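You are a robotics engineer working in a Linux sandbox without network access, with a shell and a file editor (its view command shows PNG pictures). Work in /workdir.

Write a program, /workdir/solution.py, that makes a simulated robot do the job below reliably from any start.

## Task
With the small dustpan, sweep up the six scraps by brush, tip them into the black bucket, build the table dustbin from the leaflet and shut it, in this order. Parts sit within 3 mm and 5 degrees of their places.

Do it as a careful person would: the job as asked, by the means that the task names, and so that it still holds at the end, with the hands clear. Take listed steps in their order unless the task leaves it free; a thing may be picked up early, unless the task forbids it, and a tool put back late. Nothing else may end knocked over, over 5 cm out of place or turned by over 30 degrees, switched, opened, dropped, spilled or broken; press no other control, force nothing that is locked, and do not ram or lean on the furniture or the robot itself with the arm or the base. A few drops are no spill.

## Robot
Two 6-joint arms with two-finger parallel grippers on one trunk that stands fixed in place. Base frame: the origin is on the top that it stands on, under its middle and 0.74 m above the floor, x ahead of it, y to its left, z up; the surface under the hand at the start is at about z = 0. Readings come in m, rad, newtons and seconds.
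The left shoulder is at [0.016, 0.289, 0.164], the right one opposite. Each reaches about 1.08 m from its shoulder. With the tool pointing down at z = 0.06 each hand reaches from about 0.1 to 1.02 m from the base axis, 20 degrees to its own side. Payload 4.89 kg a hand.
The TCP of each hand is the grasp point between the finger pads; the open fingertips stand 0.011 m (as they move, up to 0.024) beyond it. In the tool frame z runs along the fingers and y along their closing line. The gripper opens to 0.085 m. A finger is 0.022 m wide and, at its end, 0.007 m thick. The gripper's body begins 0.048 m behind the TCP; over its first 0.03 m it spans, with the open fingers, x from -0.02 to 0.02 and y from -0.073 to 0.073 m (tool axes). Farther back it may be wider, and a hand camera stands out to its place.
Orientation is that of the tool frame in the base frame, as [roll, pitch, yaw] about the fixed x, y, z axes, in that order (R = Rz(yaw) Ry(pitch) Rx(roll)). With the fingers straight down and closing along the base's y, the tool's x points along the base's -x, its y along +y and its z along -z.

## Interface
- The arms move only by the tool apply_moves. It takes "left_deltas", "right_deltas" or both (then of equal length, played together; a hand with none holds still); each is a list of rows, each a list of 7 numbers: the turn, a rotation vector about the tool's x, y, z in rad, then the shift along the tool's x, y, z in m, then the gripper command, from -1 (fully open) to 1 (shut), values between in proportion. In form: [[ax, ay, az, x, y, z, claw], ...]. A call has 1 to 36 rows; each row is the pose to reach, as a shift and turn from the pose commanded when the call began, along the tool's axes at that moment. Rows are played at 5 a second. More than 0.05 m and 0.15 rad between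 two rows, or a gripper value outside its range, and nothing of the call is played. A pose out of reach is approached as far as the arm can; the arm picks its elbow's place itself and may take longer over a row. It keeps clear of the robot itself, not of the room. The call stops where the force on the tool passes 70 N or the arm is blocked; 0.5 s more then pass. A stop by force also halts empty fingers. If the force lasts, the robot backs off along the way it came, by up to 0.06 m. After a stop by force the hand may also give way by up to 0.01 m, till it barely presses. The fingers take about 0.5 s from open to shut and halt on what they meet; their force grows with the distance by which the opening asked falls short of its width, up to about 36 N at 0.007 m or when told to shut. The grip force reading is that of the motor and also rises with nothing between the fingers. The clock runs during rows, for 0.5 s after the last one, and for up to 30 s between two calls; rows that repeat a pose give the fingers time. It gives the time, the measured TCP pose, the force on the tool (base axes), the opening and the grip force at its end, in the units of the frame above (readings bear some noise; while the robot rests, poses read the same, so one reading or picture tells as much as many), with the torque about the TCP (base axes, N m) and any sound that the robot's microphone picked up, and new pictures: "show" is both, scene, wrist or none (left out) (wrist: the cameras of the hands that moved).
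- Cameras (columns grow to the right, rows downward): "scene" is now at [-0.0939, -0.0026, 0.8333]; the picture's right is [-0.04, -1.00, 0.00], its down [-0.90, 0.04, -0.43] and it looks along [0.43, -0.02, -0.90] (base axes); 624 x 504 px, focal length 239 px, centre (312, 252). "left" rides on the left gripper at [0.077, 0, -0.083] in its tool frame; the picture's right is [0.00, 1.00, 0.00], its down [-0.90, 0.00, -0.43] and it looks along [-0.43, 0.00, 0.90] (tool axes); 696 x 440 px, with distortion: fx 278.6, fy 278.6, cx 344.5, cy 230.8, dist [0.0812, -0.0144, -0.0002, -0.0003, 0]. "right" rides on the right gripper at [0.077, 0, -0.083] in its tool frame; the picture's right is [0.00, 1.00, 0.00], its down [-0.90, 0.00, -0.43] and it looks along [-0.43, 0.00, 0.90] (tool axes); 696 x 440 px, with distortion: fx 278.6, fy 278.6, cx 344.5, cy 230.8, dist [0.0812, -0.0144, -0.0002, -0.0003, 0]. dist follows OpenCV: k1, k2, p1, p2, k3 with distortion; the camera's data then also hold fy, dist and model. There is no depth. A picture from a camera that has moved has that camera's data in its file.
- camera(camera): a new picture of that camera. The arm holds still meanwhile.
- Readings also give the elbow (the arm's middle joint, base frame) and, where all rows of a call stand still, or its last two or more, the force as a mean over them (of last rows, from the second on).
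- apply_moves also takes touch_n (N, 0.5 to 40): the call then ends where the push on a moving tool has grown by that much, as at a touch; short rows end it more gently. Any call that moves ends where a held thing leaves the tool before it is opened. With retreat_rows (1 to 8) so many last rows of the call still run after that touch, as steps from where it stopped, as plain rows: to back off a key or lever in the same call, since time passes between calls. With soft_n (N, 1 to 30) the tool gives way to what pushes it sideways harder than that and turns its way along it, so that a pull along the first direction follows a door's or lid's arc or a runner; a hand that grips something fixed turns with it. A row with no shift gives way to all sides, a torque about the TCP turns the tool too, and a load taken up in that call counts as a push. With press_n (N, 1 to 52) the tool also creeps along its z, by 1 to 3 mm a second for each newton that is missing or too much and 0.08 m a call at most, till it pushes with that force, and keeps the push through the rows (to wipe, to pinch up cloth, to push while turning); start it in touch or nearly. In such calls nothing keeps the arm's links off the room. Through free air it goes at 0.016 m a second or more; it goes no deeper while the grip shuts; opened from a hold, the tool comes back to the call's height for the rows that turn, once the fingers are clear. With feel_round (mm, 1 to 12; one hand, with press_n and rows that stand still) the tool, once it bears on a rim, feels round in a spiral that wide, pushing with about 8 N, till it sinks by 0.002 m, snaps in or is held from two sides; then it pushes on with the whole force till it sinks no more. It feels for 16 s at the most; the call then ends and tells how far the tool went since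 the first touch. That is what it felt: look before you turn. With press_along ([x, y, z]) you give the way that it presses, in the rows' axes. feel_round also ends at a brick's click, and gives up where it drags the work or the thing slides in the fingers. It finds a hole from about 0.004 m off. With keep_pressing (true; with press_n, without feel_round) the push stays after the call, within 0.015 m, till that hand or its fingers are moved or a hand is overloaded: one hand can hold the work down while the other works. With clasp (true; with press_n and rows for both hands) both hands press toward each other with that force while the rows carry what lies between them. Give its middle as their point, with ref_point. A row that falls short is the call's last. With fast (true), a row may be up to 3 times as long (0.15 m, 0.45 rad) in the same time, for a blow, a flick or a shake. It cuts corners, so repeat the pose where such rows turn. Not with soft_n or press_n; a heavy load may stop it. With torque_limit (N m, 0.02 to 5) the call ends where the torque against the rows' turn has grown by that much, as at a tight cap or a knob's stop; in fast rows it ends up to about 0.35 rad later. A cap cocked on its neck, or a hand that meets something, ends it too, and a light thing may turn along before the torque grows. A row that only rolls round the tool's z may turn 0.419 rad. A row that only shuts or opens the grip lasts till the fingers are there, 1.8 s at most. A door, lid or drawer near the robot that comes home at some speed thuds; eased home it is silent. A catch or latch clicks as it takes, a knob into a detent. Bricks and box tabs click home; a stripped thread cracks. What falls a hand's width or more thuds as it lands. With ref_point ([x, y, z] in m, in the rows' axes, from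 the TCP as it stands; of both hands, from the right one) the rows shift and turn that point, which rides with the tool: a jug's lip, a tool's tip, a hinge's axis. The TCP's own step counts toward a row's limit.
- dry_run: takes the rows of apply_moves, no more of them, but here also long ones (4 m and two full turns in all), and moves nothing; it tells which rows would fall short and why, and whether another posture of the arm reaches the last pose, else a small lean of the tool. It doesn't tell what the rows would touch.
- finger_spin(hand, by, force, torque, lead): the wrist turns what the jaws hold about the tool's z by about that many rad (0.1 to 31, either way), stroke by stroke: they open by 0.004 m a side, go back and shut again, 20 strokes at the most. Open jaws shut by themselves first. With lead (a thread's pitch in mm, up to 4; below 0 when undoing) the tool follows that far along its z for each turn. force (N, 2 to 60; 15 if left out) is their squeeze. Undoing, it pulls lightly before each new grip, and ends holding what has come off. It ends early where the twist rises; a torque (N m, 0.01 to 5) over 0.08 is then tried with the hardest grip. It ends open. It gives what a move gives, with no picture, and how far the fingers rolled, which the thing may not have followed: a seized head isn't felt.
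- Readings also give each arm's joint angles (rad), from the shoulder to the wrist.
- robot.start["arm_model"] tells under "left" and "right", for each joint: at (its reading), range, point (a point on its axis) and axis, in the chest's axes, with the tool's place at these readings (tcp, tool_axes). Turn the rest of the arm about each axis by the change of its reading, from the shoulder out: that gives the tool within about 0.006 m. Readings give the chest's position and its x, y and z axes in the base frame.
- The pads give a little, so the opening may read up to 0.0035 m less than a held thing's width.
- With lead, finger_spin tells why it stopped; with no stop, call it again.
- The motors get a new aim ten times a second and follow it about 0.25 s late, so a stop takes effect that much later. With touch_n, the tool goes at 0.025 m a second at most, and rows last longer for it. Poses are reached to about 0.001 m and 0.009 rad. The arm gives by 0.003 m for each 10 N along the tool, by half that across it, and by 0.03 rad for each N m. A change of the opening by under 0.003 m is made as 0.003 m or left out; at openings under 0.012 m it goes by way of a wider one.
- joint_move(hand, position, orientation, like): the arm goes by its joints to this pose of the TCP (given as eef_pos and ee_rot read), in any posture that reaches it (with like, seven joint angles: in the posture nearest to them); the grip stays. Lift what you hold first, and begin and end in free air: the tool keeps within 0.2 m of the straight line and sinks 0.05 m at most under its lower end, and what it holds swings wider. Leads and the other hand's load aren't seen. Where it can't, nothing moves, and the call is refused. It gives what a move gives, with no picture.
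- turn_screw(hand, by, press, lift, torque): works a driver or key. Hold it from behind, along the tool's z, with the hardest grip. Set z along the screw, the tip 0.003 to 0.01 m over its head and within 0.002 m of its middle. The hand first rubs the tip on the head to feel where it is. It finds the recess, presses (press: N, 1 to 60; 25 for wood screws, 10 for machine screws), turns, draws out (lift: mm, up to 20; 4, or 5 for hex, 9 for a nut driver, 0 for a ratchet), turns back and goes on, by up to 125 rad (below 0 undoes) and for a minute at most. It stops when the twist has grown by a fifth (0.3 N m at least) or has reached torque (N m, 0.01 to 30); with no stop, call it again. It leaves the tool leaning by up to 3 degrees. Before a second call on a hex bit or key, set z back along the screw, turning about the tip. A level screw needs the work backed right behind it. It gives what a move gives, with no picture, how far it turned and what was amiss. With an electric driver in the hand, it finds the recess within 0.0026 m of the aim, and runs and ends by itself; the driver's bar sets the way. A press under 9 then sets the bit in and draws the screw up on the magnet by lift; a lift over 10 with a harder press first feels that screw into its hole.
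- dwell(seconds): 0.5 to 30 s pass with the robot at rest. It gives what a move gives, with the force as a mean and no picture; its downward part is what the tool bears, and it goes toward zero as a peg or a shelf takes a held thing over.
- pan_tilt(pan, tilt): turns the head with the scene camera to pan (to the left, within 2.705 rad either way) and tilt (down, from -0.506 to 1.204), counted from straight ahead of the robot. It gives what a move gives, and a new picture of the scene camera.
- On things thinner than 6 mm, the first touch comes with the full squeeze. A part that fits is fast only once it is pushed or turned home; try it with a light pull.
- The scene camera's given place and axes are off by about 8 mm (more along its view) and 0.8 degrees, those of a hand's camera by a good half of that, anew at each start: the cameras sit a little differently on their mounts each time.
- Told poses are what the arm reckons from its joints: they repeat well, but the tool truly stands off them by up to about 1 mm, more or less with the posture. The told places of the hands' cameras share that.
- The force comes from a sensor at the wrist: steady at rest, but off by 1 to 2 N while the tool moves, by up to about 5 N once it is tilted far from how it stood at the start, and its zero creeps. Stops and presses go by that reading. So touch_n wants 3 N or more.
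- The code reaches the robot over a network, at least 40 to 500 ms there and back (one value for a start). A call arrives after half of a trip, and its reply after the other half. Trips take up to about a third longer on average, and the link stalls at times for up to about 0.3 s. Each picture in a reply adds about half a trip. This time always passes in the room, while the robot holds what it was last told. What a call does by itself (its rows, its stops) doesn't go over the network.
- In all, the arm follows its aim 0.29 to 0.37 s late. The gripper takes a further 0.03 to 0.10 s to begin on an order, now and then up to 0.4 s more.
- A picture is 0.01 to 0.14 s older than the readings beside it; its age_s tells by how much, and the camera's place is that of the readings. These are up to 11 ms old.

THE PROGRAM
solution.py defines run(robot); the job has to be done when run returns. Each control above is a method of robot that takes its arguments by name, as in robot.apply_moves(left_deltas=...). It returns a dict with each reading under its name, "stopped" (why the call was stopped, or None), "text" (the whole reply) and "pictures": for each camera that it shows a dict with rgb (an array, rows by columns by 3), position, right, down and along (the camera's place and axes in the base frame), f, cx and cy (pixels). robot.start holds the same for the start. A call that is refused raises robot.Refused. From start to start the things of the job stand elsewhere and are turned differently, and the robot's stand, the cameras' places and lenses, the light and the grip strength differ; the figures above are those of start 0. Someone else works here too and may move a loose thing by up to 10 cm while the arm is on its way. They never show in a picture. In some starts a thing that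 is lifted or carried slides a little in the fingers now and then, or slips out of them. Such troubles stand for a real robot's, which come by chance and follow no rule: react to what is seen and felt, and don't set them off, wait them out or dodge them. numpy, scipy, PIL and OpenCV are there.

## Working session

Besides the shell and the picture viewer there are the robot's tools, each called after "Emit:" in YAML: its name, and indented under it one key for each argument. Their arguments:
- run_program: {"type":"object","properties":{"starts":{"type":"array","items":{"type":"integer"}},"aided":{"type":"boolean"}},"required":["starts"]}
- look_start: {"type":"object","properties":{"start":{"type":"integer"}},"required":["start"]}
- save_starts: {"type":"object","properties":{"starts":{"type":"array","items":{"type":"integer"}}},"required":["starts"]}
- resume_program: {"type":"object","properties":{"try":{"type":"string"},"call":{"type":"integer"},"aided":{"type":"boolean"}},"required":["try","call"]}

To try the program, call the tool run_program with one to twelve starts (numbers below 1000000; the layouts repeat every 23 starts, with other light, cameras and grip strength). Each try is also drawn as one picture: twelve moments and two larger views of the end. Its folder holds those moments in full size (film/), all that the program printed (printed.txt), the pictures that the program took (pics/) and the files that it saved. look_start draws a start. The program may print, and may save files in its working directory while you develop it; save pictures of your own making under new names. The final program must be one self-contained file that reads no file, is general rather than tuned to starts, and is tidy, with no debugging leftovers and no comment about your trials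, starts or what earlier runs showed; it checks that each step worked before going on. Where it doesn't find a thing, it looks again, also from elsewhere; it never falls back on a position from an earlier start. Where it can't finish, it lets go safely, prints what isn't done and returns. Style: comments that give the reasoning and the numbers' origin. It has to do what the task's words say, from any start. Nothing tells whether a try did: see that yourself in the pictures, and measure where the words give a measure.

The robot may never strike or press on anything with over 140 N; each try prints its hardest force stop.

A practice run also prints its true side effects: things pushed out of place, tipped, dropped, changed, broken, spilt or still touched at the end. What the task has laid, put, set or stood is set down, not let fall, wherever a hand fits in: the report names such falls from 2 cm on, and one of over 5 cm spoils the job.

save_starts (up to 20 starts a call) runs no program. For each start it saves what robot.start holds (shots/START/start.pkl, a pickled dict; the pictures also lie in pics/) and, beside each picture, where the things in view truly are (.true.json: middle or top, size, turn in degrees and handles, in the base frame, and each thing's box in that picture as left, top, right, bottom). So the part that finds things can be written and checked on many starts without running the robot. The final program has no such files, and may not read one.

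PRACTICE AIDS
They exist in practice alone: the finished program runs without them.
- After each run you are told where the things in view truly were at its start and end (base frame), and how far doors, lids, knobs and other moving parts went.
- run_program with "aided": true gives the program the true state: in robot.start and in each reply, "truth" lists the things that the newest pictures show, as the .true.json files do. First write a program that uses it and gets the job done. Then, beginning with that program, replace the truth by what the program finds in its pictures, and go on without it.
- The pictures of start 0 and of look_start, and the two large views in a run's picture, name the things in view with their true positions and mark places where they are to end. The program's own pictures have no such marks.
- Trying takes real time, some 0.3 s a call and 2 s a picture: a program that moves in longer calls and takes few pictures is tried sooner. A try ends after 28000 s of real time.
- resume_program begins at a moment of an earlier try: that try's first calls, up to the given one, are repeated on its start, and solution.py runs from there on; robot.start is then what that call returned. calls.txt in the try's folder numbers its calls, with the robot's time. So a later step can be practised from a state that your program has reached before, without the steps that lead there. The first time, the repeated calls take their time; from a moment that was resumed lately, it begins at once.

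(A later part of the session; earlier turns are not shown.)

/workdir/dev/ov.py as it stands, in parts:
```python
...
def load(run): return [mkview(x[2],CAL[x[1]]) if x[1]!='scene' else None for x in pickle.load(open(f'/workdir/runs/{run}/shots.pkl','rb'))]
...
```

```bash
cd /workdir && cat src/54_search.py; cat dev/sv.py dev/x_lab.py dev/x_survey.py
```

```text
# ---------------------------------------------------------------------------------------
# Searching. Pictures from several places are laid over each other in a level plane: what
# really lies at that height coincides, and all else blurs.
# ---------------------------------------------------------------------------------------

class Chart:
    """A part of the table (middle, size and cell in m) as these views show it."""

    def __init__(self, views, middle, size, cell):
        counts = [fft.next_fast_len(math.ceil(length / cell)) for length in np.broadcast_to(size, 2)]
        axes = [centre + (np.arange(count) - count // 2) * cell for centre, count in zip(middle, counts)]
        self.views, self.cell = views, cell
        self.grid = np.stack(np.meshgrid(*axes, [0.0], indexing="ij"), -1)[:, :, 0].astype("f4")
        self.spectra = {}

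    def layers(self, height, bare=False):
        """For each view: the view, its tones in the plane at this height, and where they count."""
        for view in self.views:
            pixels = view.pixels(self.grid + height * UP)
            valid = view.inside(pixels) & (sample(view.bare if bare else view.free, pixels, cv2.INTER_NEAREST) > 0)
            if valid.any():
                yield view, sample(view.tones, pixels), valid

    def spectrum(self, height):
        """The Fourier transform of the edges at this height. An edge is a complex number with
        twice its angle, so that its two sides add up while clutter cancels."""
        if height not in self.spectra:
            total, count = np.zeros(self.grid.shape[:2], "c8"), 1.0
            for _, tones, valid in self.layers(height):
                gx, gy = (cv2.Sobel(tones, -1, *order, scale=1 / 8) for order in ((0, 1), (1, 0)))
                xx, xy, yy = dot(gx, gx), dot(gx, gy), dot(gy, gy)
                total += valid * (yy - xx - 2j * xy) / (xx + yy + (1.3 * FAINT_EDGE) ** 2)
                count = count + valid
            self.spectra[height] = fft.fft2(ndimage.gaussian_filter(total / count, 0.7).astype("c8"))
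        return self.spectra[height]

    def places(self, shape, rest, yaws, count):
        """The likeliest places, as (score, pose), of a shape that lies in this rest."""
        thing = Thing("", shape, rest)
        points, tangents = apply(rest, shape.points), shape.tangents @ rest[:3, :3].T
        eyes = [(x * shape.radius, y * shape.radius, 0.45) for x, y in ((-1.5, 0), (1.5, 0), (0, -1.5), (0, 1.5))]
        weight = sum(1.0 - hidden(points, np.array(eye), [thing]) for eye in eyes)
        weight *= (np.abs(tangents[:, 2]) < 0.3) & (np.abs(shape.normals @ rest[2, :3]) < 0.08)
        level = np.rint(points[:, 2] / (2 * self.cell)).astype(int)
        levels = sorted(set(level), key=lambda k: -weight[level == k].sum())[:3]
        weight /= weight[np.isin(level, levels)].sum()
        best, best_yaw = np.full(self.grid.shape[:2], -1.0, "f4"), np.zeros(self.grid.shape[:2])
        for yaw in yaws:
            cells = np.rint(apply(turn(z=yaw), points)[:, :2] / self.cell).astype(int) % best.shape
            edge = weight * np.exp(2j * (np.arctan2(tangents[:, 1], tangents[:, 0]) + yaw))
            product = 0
            for k in levels:
                stamp = np.zeros(best.shape, "c8")
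                np.add.at(stamp, tuple(cells[level == k].T), edge[level == k])
                height = round(np.average(points[level == k, 2], weights=weight[level == k] + 1e-9), 3)
                product = product + self.spectrum(height) * fft.fft2(stamp).conj()
            score = fft.ifft2(product).real
            best_yaw[score > best] = yaw
            best = np.maximum(best, score)
        return [(best[cell], flat(*self.grid[cell][:2], best_yaw[cell]) @ rest)
                for cell in peaks(best, min(shape.radius / 2, 0.03) / self.cell)[:count]]

    def spots(self, tint, count):
        """Where patches of this tint lie, the clearest first. Glare pales a colour but keeps
        its hue, so only the direction away from grey is judged."""
        total, seen = np.zeros(self.grid.shape[:2], "f4"), 1.0
        hue = (np.array(tint) - GREY) / norm(np.array(tint) - GREY)
        for view, tones, valid in self.layers(0.02, bare=True):
            colour = tones[..., 1:] - view.table_tint - GREY
            along, off = colour @ hue, colour @ [hue[1], -hue[0]]
            total += valid * np.clip(along / norm(np.array(tint) - GREY) * 4 - 2, 0, 1) * (np.abs(off) < 0.2 * along)
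            seen = seen + valid
        score = ndimage.gaussian_filter(total / seen, 0.006 / self.cell)
        return [self.grid[cell] for cell in peaks(score, 0.02 / self.cell)[:count] if score[cell] > 0.08]

    def oddness(self, things, height, where):
        """How much each cell differs in tint or grain from the surface round it (0 to 1; shade
        changes neither), and in how many views it was seen. Only cells in "where" count."""
        points, scores = self.grid[::2, ::2].reshape(-1, 3), [np.full(where.shape, np.nan)]

        def mean(values, weight, sigma):
            weight = weight.astype("f4")[..., None]
            total = cv2.GaussianBlur(np.dstack([values * weight, weight]), (0, 0), sigma / self.cell)
            return total[..., :-1] / (total[..., -1:] + 1e-6)

        for view, tones, valid in self.layers(height, bare=True):
            shown = (valid & where)[::2, ::2].ravel()
            shown[shown] = ~hidden(points[shown] + (height - 0.002) * UP, view.camera[:3, 3], things)
            shown = cv2.erode(shown.reshape(where[::2, ::2].shape).astype("u1"), np.ones((3, 3)))
            valid = cv2.resize(shown, where.shape[::-1], interpolation=cv2.INTER_NEAREST) > 0
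            plain = valid
            for _ in range(3):
                stain = norm(mean(tones[..., 1:] - mean(tones[..., 1:], plain, 0.018), valid, 0.002))
                plain = valid * np.where(stain < 0.04, 1, 0.01)
            grain = np.abs(mean(tones[..., :1] - mean(tones[..., :1], valid, 0.004), valid, 0.001))[..., 0]
            score = mean(np.minimum(stain / 0.12 + grain / 0.3, 1)[..., None], valid, 0.002)[..., 0]
            scores.append(np.where(valid, score, np.nan))
        count = np.isfinite(scores).sum(0)
        median = np.take_along_axis(np.sort(scores, 0), np.maximum(count - 1, 0)[None] // 2, 0)[0]
        return np.nan_to_num(median), count

    def footprints(self, things, spare):
        """The cells that lie under these things, or less than "spare" from that."""
        covered = np.zeros(self.grid.shape[:2], "u1")
        for thing in things:
            for outline in thing.shape.footprints:
                cells = (apply(thing.pose, outline) - self.grid[0, 0])[:, 1::-1] / self.cell
                cv2.fillConvexPoly(covered, cv2.convexHull(np.rint(cells).astype("i4")), 1)
        return ndimage.distance_transform_edt(covered == 0) * self.cell <= spare if covered.any() else covered > 0

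    def litter(self, table, things):
        """Where scraps lie on the table, the clearest first, and the bare cells that no view showed."""
        where = (np.abs(apply(inverse(table.pose), self.grid)[..., :2]) < (0.38, 0.63)).all(-1)
        where &= ~self.footprints([thing for thing in things if thing.lowest() < 0.02], 0.003)
        for x, y, radius in FEET:
            where &= norm(self.grid - (x, y, 0)) > radius
        oddness, count = self.oddness(things, 0.006, where)
        # A scrap is some 18 mm across: this blur leaves it at about 0.8, and a stray edge at 0.3.
        score = ndimage.gaussian_filter(oddness, 0.004 / self.cell)
        self.score = score
        return [self.grid[cell].astype(float) for cell in peaks(score, 0.008 / self.cell) if score[cell] > 0.4], where & (count == 0)


FEET = ((0.06, 0.42, 0.1), (0.06, -0.42, 0.1), (0, 0, 0.07))      # the robot's, with the shade round them
GREY = np.array([-0.07, -0.2])      # the tint of a grey thing, counted from that of the table


def peaks(score, spacing):
    """The cells that are highest within this many cells, the highest first."""
    cells = np.argwhere((score == ndimage.maximum_filter(score, 2 * int(spacing) + 1)) & (score > 0))
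    return sorted(map(tuple, cells), key=lambda cell: -score[cell])


def resting(shape, attitude):
    """The pose in which a shape lies on the table in this attitude, with its middle over the origin."""
    return shift(*-apply(attitude, shape.middle)[:2], -apply(attitude, shape.skin)[:, 2].min()) @ attitude


def clip_attitudes(shape):
    """A clip can lie on either side, or on any long face of the hull round its profile."""
    corners = cv2.convexHull(np.concatenate([shape.skin, shape.points])[:, ::2].astype("f4") / MM)[:, 0]
    corners = cv2.approxPolyDP(corners, 1.0, True)[:, 0]
    faces = [b - a for a, b in zip(corners, np.roll(corners, -1, 0)) if norm(b - a) > 9]
    return [turn(y=math.atan2(z, x)) for x, z in faces] + [turn(x=side * math.pi / 2) for side in (-1, 1)]


class Kind:
    """How to find a kind of thing: its attitudes on the table, the turn about its z after which
    it looks the same, and for the small ones the tint, counted from that of the table."""

    def __init__(self, shape, period, attitudes=(np.eye(4),), tint=None):
        self.shape, self.period, self.tint = shape, period * DEG, tint
        self.rests = [resting(shape, attitude) for attitude in attitudes]


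# In the order in which they are looked for: the plainest first, which then claim their places.
KINDS = {"shell": Kind(SHELL, 180), "bucket": Kind(BUCKET, 180), "hoop": Kind(HOOP, 180), "plinth": Kind(PLINTH, 180),
         "collar": Kind(COLLAR, 360), "pan": Kind(PAN, 360), "brush": Kind(BRUSH, 180),
         "roll": Kind(ROLL, 180, tint=(-0.45, -0.11)), "pod": Kind(POD, 5, tint=(0.09, 0.64)),
         "comb": Kind(COMB, 360, clip_attitudes(COMB), (0.43, 0.72)),
         "hook": Kind(HOOK, 360, clip_attitudes(HOOK), (-0.53, -0.77)),
         "label": Kind(LABEL, 360, clip_attitudes(LABEL), (0.8, 0.4))}


def best_views(views, point, count=6):
    """The nearest views that show a point."""
    showing = [view for view in views if view.inside(view.pixels(point), 15)
               and view.free[tuple(view.pixels(point).astype(int)[::-1])]]
    return sorted(showing, key=lambda view: norm(view.camera[:3, 3] - point))[:count]


def locate(thing, chart, others):
    """Puts a thing where it suits the chart's views best. Returns the share of its edges that
    were met there, and how much lower that is for the next best, different pose."""
    kind, candidates = KINDS[thing.name], []

    def vacant(point):
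        return all(norm(other.middle()[:2] - point[:2]) > min(0.4 * other.shape.radius, 0.035) for other in others)

    if kind.tint:
        for spot in [spot for spot in chart.spots(kind.tint, 8) if vacant(spot)][:1]:
            views = best_views(chart.views, spot + 0.01 * UP, 4)
            for rest, yaw in itertools.product(kind.rests, np.arange(0, kind.period - 1e-6, 30 * DEG)):
                thing.put(flat(*spot[:2], yaw) @ rest)
                share, _ = fit(thing, views, others, (0.005, 0.005, 0, 0, 0, 0.18), rounds=1)
                candidates.append((share, thing.pose.copy()))
    else:
        # A shape that is nearly the same after half a turn is tried both ways.
        for yaws in np.arange(0, kind.period - 1e-6, 5 * DEG).reshape(-1, 36):
            places = chart.places(kind.shape, kind.rests[0], yaws, 10)
            candidates += [place for place in places if vacant(apply(place[1], kind.shape.middle))][:4]
    fits = []
    for _, pose in sorted(candidates, key=lambda place: -place[0])[:12]:
        thing.put(pose)
        share, _ = fit(thing, best_views(chart.views, thing.middle()), others, (0.004, 0.004, 0, 0, 0, 0.1))
        fits.append((share, thing.pose.copy()))
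    if not fits:
        return 0.0, 0.0
    share, pose = max(fits, key=lambda entry: entry[0])
    rivals = [rival for rival, other in fits if not same_place(thing.name, pose, other, 0.012, 0.4)]
    # It may lean on something; that is believed only if it suits the pictures clearly better.
    thing.put(pose)
    leaning, _ = fit(thing, best_views(chart.views, thing.middle()), others, (0.004, 0.004, 0.003, 0.06, 0.06, 0.05), rounds=4)
    if leaning < share + 0.08:
        thing.put(pose)
        leaning = share
    return leaning, leaning - max(rivals, default=0.0)


def same_place(name, a, b, distance, angle):
    """Whether two poses of a kind of thing are alike, its symmetry allowed for."""
    middle, period, between = KINDS[name].shape.middle, KINDS[name].period, inverse(a) @ b
    return (norm(apply(a, middle) - apply(b, middle)) < distance
            and max(tilt_of(between), abs(wrap(yaw_of(between), period))) < angle)


import sys,pickle,glob,time,os
sys.path.insert(0,'/workdir/dev')
from lib import *
import lib
from mont import mont
from siftcal import campose
G85=gripper_shape(0.085)
def raw(n):
    s=pickle.load(open(glob.glob(f'/workdir/runs/00[89]_start{n}/survey.pkl')[0],'rb')); T={}
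    for x in s:
        for t in x[2]: T[(t['name'],tuple(t['centre']))]=t
    return s,list(T.values())
def tool(r,h):
    p=shift(*r[h+'_eef_pos']); p[:3,:3]=Rotation.from_euler('xyz',r[h+'_ee_rot']).as_matrix(); return p
def body(r):
    B=[MAST]
    for h in HANDS:
        P=tool(r,h)[None]; c,rad=arm_balls(h,P,joints(h,P)[0]); B.append(np.c_[c[0],rad][:38])
    return np.concatenate(B)
def views(n):
    s,T=raw(n); f=f'/workdir/dev/cal/{n}.pkl'; cal=pickle.load(open(f,'rb')) if os.path.exists(f) else {}; out=[]
    for h in ('right','left'):
        vs=[View(x[1],campose(x[1]),Thing('f',G85,campose(x[1])@inverse(mount_as_told())),body(x[3])) for x in s if x[0]==h]
        if h not in cal: cal[h]=mount_error(vs); pickle.dump(cal,open(f,'wb'))
        for v in vs: v.camera=v.camera@cal[h]; v.hand=h
        out+=vs
    return out,T
NAMES={'bin plinth':('plinth',PLINTH,(0,0)),'bin shell':('shell',SHELL,(0,0)),'black bucket':('bucket',BUCKET,(0,0)),'liner hoop':('hoop',HOOP,(0,0)),'lid collar':('collar',COLLAR,(0,0.0125)),
 'small dustpan':('pan',PAN,(0,-0.0855)),'hand brush':('brush',BRUSH,(0,0)),'small bag roll':('roll',ROLL,(0,0)),'charcoal pod':('pod',POD,(0,0)),'brush comb':('comb',COMB,(-0.0075,0)),'brush hook':('hook',HOOK,(0.0085,0)),'label clip':('label',LABEL,(0,0))}
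def true_things(T):
    out=[]
    for t in T:
        if t['name'] not in NAMES: continue
        n,sh,off=NAMES[t['name']]; p=flat(*t['centre'][:2],t['yaw']*DEG)@shift(*off)
        if n=='hook': p=p@turn(z=math.pi)
        if n=='label': p=p@flat(0,0,-math.pi/2,0.0098)@turn(y=math.pi/2)@shift(0,0,-0.011)
        if any(o.name==n and norm(o.pose[:3,3]-p[:3,3])<0.01 for o in out): continue
        th=Thing(n,sh,p); th.tilt=t['tilt']; out.append(th)
    return out
if __name__=='__main__':
    for n in map(int,sys.argv[1:]):
        t0=time.time(); vs,T=views(n); th=true_things(T); t1=time.time()-t0; r=[]
        for h in HANDS:
            E=[];Q=[]
            for t in th:
                if t.name in('plinth','shell','bucket','hoop','collar','pan') and not t.tilt:
                    p=t.pose.copy(); q=fit(t,[v for v in vs if v.hand==h],th,[.002,.002,0,0,0,.02])
                    if q[1]>150: E.append((t.pose-p)[:2,3]*1000); Q.append(q[0])
                    t.pose=p
            r.append(f'{h} mean {np.round(np.mean(E,0),1)} sd {np.round(np.std(E,0),1)} share {np.round(Q,2)}')
        print(n,round(t1,1),*r,flush=True)
def world(n):
    SH={'leaflet':LEAFLET,'table':TABLE,'lid':LID}
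    return [Thing(k,SH[k] if k in SH else KINDS[k].shape,p) for k,p in pickle.load(open(f'/workdir/dev/cal/w{n}.pkl','rb'))]

import pickle,os,re
LOG=open('log.txt','w')
def log(*a):
    print(*[np.round(x,4).tolist() if isinstance(x,(np.ndarray,float,np.floating)) else x for x in a],file=LOG,flush=True)
def camera_at(x,y,z,heading,pitch):
    return flat(x,y,heading*DEG,z) @ turn(y=CAMERA_LEAN-pitch*DEG) @ DOWN @ shift(-0.077,0,0.083)
def camera_on(p,dist,heading,pitch):
    d=np.array([math.cos(heading*DEG)*math.sin(pitch*DEG),math.sin(heading*DEG)*math.sin(pitch*DEG),-math.cos(pitch*DEG)])
    return camera_at(*(np.array(p)-dist*d),heading,pitch)
PARK={'right':shift(0.42,-0.40,0.38)@DOWN,'left':shift(0.45,0.30,0.38)@DOWN}
class Lab(Rig):
    def __init__(s,robot):
        super().__init__(robot); s.shots=[]; s.n=0
    def note(s,reply):
        s.n+=1
        for l in reply['text'].splitlines():
            if not re.match(r'(t:|stops so|left_|right_|chest|head|(left|right) joints)',l) and 'as much as was asked' not in l: log('   TEXT',s.n,l[:400])
        return super().note(reply)
    def go(s,h,T,pace=1.0):
        for w in (0,1,-1):
            P=swing(h,s.aim[h],T,w); q,r=joints(h,P)
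            if r.min()>0 and np.abs(np.diff(q[:,5])).max()<1: break
        else:
            log('no path',h,T[:3,3],joints(h,T[None])[0][0]); return False
        st=s.follow(h,P,pace)
        if st: log(h,st)
        return True
    def up(s,h,z,pace=1.0):
        a=s.aim[h].copy()
        if a[2,3]<z: a[2,3]=z; s.glide(h,a,pace)
    def fly(s,h,T,z=0.25,stop=0.0):
        s.up(h,z); b=T.copy(); b[2,3]=max(z,T[2,3])
        if not s.go(h,b): return False
        st=s.glide(h,shift(z=stop)@T,0.7)
        if st: log('fly',st)
        return True
    def shot(s,c,tag=''):
        r=s.robot.camera(camera=c); s.n+=1; s.truth=r.get('truth')
        s.shots.append((tag,c,r['pictures'][c],r.get('truth'),{h:s.pose(h) for h in HANDS}))
        pickle.dump(s.shots,open('shots.pkl','wb')); return s.truth
    def tr(s,*names):
        for t in s.truth or []:
            if any(n in t['name'] for n in names): log('   truth',t['name'],t['centre'],t.get('yaw'),t.get('tilt'),t.get('foot_top_z'),t.get('angle','') if 'yaw' in t else t)
    def say(s,h,tag):
        log(s.n,tag,'p',s.pose(h)[:3,3],'gap',s.gap(h),'gf',s.reading[h+'_finger_force'],'F',s.force(h),'T',np.array(s.reading[h+'_torque']))
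    def lower(s,h,T,n=4,tag='lower'):
        st=s.play(h,line(s.aim[h],T,0.004),touch_n=n); s.say(h,tag+' '+str(st)); return st
    def best(s,h,T):
        c=[T,T@turn(z=math.pi)]; r=[math.pi-abs(joints(h,x[None])[0][0,5]) for x in c]
        return c[int(np.argmax(r))]
    def press(s,h,n,rows=8,**o):
        r=s.robot.apply_moves(**{h+'_deltas':s.rows(h,[s.aim[h]]*rows)},press_n=n,**o); s.note(r); s.aim[h]=s.pose(h); s.say(h,'press %d %s'%(n,r['stopped']))
        ex=[l for l in r['text'].splitlines() if not l.startswith(('t:','left','right','chest','head','stops so'))]
        if ex: log('   extra',ex)
        return r
    def resume(s):
        for h in HANDS: s.claw[h]=1.0 if s.reading[h+'_finger_force']>15 else float(np.clip(1-2*s.gap(h)/FULL_GAP,-1,1))
    def press2(s,n,rows=8,**o):
        r=s.robot.apply_moves(**{h+'_deltas':s.rows(h,[s.aim[h]]*rows) for h in HANDS},press_n=n,**o); s.note(r)
        for h in HANDS: s.aim[h]=s.pose(h); s.say(h,'press2 %d %s'%(n,r['stopped']))
        ex=[l for l in r['text'].splitlines() if not l.startswith(('t:','left','right','chest','head','stops so'))]
        if ex: log('   extra',ex,[k for k in r if not k.startswith(('left','right','chest','head'))])
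        return r
    def play(s,h,poses,**o):
        st=super().play(h,poses,**o)
        d,a=apart(s.pose(h),s.aim[h])
        if d>0.008 or a>0.05: log('SHORT',h,d,a); s.aim[h]=s.pose(h)
        return st
import pickle
def camera_at(x,y,z,heading,pitch):
    return flat(x,y,heading*DEG,z) @ turn(y=CAMERA_LEAN-pitch*DEG) @ DOWN @ shift(-0.077,0,0.083)
VIEWS={'right':[(0.30,-0.36,0.42,0,10),(0.36,-0.10,0.40,0,45),(0.36,-0.20,0.42,80,20),(0.42,-0.08,0.42,160,15),(0.30,0.05,0.40,-80,20),(0.22,-0.12,0.36,0,5)],
       'left':[(0.32,0.24,0.42,0,10),(0.36,0.10,0.40,0,45),(0.36,0.20,0.42,-80,20),(0.42,0.12,0.42,-160,15),(0.32,0.14,0.42,80,25),(0.22,0.08,0.40,0,5)]}
PARK={'right':shift(0.42,-0.40,0.38)@DOWN,'left':shift(0.45,0.27,0.38)@DOWN}
def go(rig,h,T):
    best=None
    for w in (0,1,-1):
        P=swing(h,rig.aim[h],T,w); q,r=joints(h,P)
        if r.min()>0 and np.abs(np.diff(q[:,5])).max()<1: best=P;break
    if best is None: print('no path',h,T[:3,3]); return
    st=rig.follow(h,best)
    if st: print(h,st,np.round(apart(rig.pose(h),T),4),np.round(q[-1],2))
def run(robot):
    rig=Rig(robot); out=[]
    for h in HANDS:
        a=rig.aim[h].copy(); a[2,3]=max(a[2,3],0.34); rig.glide(h,a)
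    for h in HANDS: go(rig,h,PARK[h])
    def shot(c):
        r=robot.camera(camera=c); out.append((c,r['pictures'][c],r.get('truth'),dict(rig.reading,pictures=None,truth=None)))
    shot('scene')
    for h in ('right','left'):
        for v in VIEWS[h]:
            go(rig,h,camera_at(*v)); shot(h)
        go(rig,h,PARK[h])
    pickle.dump(out,open('survey.pkl','wb'))
```

View /workdir/start0/pics/000_scene.png

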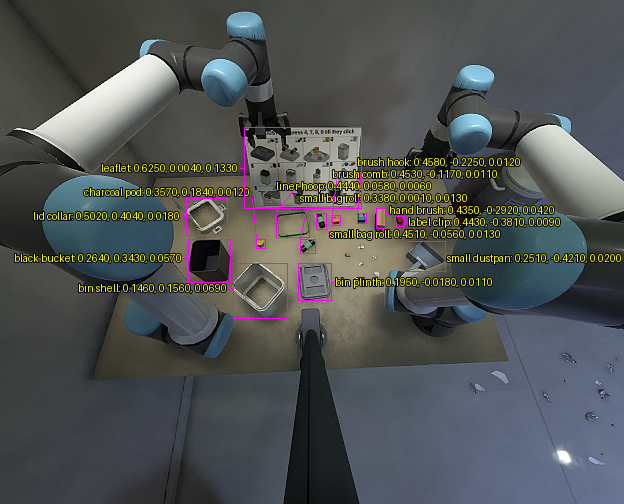

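```bash
cd /workdir && ls pics runs && cat plotlay.py && python3 - <<'E'
import json
t=json.load(open('shots/0/pics/000_scene.true.json'))
t=t if isinstance(t,list) else t.get('things',t)
for x in t: print(x)
E
cat dev/x_a.py
```

```text
pics:
lay.png
leaf0.png
leaf1.png
m1.png
t.png
t0.png
t1.png
t12.png
t2.png
t_collar.png
t_pan.png

runs:
002_start1
004_start0
005_start0
006_start0
007_start2
008_start0
008_start1
008_start10
008_start11
008_start2
008_start3
008_start4
008_start5
008_start6
008_start7
008_start8
008_start9
009_start12
009_start13
009_start14
009_start15
009_start16
009_start17
009_start18
009_start19
009_start20
009_start21
009_start22
010_start0
011_start0
012_start0
013_start0
014_start0
015_start0
016_start0
017_start0
018_start0
019_start2
020_start2
021_start2
import json,glob,cv2,numpy as np,pickle
tiles=[]
S=380
for s in range(23):
    th={}
    for c in ['scene','left','right']:
        d=json.load(open(f'shots/{s}/pics/000_{c}.true.json'))
        for t in d['things']:
            th[(t['name'],tuple(t['centre']))]=t
    im=np.full((330,520,3),255,np.uint8)
    P=lambda x,y:(int(260-y*S*0.95),int(310-x*S*0.95))
    for y in(.42,-.42): cv2.circle(im,P(.06,y),int(.075*S),(200,150,50),-1)
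    cv2.circle(im,P(0,0),4,(0,0,0),-1)
    names=set()
    for (n,c),t in th.items():
        if 'size' not in t:
            if 'lid' in n: cv2.circle(im,P(*c[:2]),3,(0,0,255),-1)
            continue
        names.add(n)
        a=np.radians(t['yaw']);R=np.array([[np.cos(a),-np.sin(a)],[np.sin(a),np.cos(a)]])
        sx,sy=t['size'][0]/2,t['size'][1]/2
        pts=np.array([P(*(np.array(c[:2])+R@np.array(q))) for q in [(sx,sy),(-sx,sy),(-sx,-sy),(sx,-sy)]])
        col={'brush comb':(0,140,255),'brush hook':(255,80,0),'label clip':(0,0,255),'charcoal pod':(0,200,220),'small bag roll':(0,160,0),'liner hoop':(0,160,0),'hand brush':(40,80,140),'small dustpan':(200,100,100)}.get(n,(0,0,0))
        cv2.polylines(im,[pts],True,col,1,cv2.LINE_AA)
        ax=np.array([0,sy]) if n=='small dustpan' else np.array([sx,0])
        cv2.line(im,P(*c[:2]),P(*(np.array(c[:2])+R@ax)),col,1)
        if t['tilt'] not in (0,) and n!='label clip' or (n=='label clip' and t['tilt']!=90): print(s,n,t)
        if t['size'][0]>.1 and n not in('leaflet',): cv2.putText(im,n.split()[-1][:4],P(*c[:2]),0,.35,(0,0,0))
    cv2.putText(im,str(s),(5,20),0,.7,(0,0,0),2)
    tiles.append(im)
    st=pickle.load(open(f'shots/{s}/start.pkl','rb'))
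    print(s,len(th),[ (th[k]['centre'],th[k]['yaw']) for k in th if k[0] in('leaflet','hand brush')], st['left_eef_pos'],st['right_eef_pos'],round(st['pictures']['scene']['f']),round(st['pictures']['left']['f']),round(st['pictures']['right']['f']), st['pictures']['left']['rgb'].shape)
tiles.append(tiles[0]*0)
cv2.imwrite('pics/lay.png',np.vstack([np.hstack(tiles[i*4:i*4+4]) for i in range(6)]))
{'name': 'small dustpan', 'centre': [0.251, -0.421, 0.02], 'size': [0.11, 0.171, 0.04], 'yaw': 37.0, 'tilt': 0, 'foot_top_z': [0.0, 0.04], 'box': [405, 241, 445, 271]}
{'name': 'black bucket', 'centre': [0.264, 0.343, 0.057], 'size': [0.118, 0.098, 0.114], 'yaw': -178.0, 'tilt': 0, 'foot_top_z': [0.0, 0.114], 'box': [188, 239, 230, 282]}
{'name': 'bin plinth', 'centre': [0.195, -0.018, 0.011], 'size': [0.13, 0.11, 0.022], 'yaw': -175.0, 'tilt': 0, 'foot_top_z': [0.0, 0.022], 'box': [298, 263, 331, 300]}
{'name': 'small bag roll', 'centre': [0.338, 0.001, 0.013], 'size': [0.025, 0.06, 0.025], 'yaw': -141.0, 'tilt': 0, 'foot_top_z': [0.0, 0.025], 'box': [300, 239, 315, 253]}
{'name': 'small bag roll', 'centre': [0.451, -0.056, 0.013], 'size': [0.025, 0.06, 0.025], 'yaw': 103.0, 'tilt': 0, 'foot_top_z': [0.0, 0.025], 'box': [316, 213, 326, 229]}
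{'name': 'charcoal pod', 'centre': [0.357, 0.184, 0.012], 'size': [0.028, 0.028, 0.024], 'yaw': 12.0, 'tilt': 0, 'foot_top_z': [0.0, 0.024], 'box': [256, 239, 265, 248]}
{'name': 'liner hoop', 'centre': [0.444, 0.058, 0.006], 'size': [0.128, 0.108, 0.012], 'yaw': -84.0, 'tilt': 0, 'foot_top_z': [0.0, 0.012], 'box': [276, 211, 309, 237]}
{'name': 'bin shell', 'centre': [0.146, 0.156, 0.069], 'size': [0.137, 0.117, 0.138], 'yaw': 50.0, 'tilt': 0, 'foot_top_z': [0.0, 0.138], 'box': [233, 263, 287, 318]}
{'name': 'lid collar', 'centre': [0.502, 0.404, 0.018], 'size': [0.186, 0.145, 0.036], 'yaw': 39.0, 'tilt': 0, 'foot_top_z': [0.0, 0.036], 'box': [186, 198, 227, 235]}
{'name': 'brush comb', 'centre': [0.453, -0.117, 0.011], 'size': [0.029, 0.03, 0.022], 'yaw': 1.0, 'tilt': 0, 'foot_top_z': [0.0, 0.022], 'box': [332, 215, 340, 225]}
{'name': 'brush hook', 'centre': [0.458, -0.225, 0.012], 'size': [0.031, 0.03, 0.024], 'yaw': 180.0, 'tilt': 0, 'foot_top_z': [0.0, 0.024], 'box': [357, 213, 366, 223]}
{'name': 'label clip', 'centre': [0.443, -0.381, 0.009], 'size': [0.042, 0.018, 0.022], 'yaw': -169.0, 'tilt': 90, 'foot_top_z': [0.0, 0.018], 'box': [395, 216, 404, 226]}
{'name': 'hand brush', 'centre': [0.435, -0.292, 0.042], 'size': [0.085, 0.034, 0.024], 'yaw': -10.0, 'tilt': 0, 'foot_top_z': [0.03, 0.054], 'box': [376, 208, 385, 228]}
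{'name': 'bristles', 'centre': [0.433, -0.301, 0.015], 'moves': 'turns', 'axis': [0.98, -0.17, 0.0], 'pivot': [0.433, -0.301, 0.03], 'now': -0.0, 'shut_open': [-45.0, 45.0]}
{'name': 'bristles', 'centre': [0.436, -0.284, 0.015], 'moves': 'turns', 'axis': [0.98, -0.17, 0.0], 'pivot': [0.436, -0.284, 0.03], 'now': -0.0, 'shut_open': [-45.0, 45.0]}
{'name': 'leaflet', 'centre': [0.625, 0.004, 0.133], 'size': [0.42, 0.193, 0.265], 'yaw': -91.0, 'tilt': 0, 'foot_top_z': [0.0, 0.265], 'box': [244, 127, 361, 208]}
def run(robot):
    L=Lab(robot); h='right'
    for k in HANDS: L.up(k,0.34)
    L.go('left',PARK['left'])
    P=flat(0.302,-0.3492,-107*DEG); B=flat(0.435,-0.292,-10*DEG)
    G=shift(z=0.055)@DOWN; T=B@G
    L.grip(h,0.046); L.fly(h,T,0.15); L.grip(h,0); L.up(h,0.15); L.shot(h,'held'); L.tr('brush')
    L.grip('left',0.085); L.fly('left',camera_at(0.33,0.08,0.22,-95,60),0.33)
    W=lambda x,y,yaw,z=0:flat(x,y,yaw*DEG,0.057+z)@DOWN
    pose=lambda x,z:P@flat(x,0,math.pi/2,0.057+z)@DOWN
    for k,start in enumerate((W(0.29,-0.115,0),W(0.20,-0.14,25),W(0.29,-0.2,0))):
        L.fly(h,start,0.11); L.shot('left','start')
        L.follow(h,np.array([pose(-0.06,0),pose(-0.02,0)]) if k!=1 else np.array([W(0.235,-0.225,35),pose(-0.05,0),pose(-0.02,0)]),0.2); L.say(h,'at lip'); L.shot('left','at lip'); L.tr('pan')
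        L.follow(h,np.array([pose(0.008,0.003),pose(0.035,0.003)]),0.2); L.say(h,'in'); L.shot('left','in'); L.tr('pan')
        L.up(h,0.14); L.shot(h,'after')
    L.fly(h,T,0.15,0.01); L.lower(h,shift(z=-0.005)@T); L.grip(h,0.046); L.up(h,0.15); L.shot('left','brush back')
```

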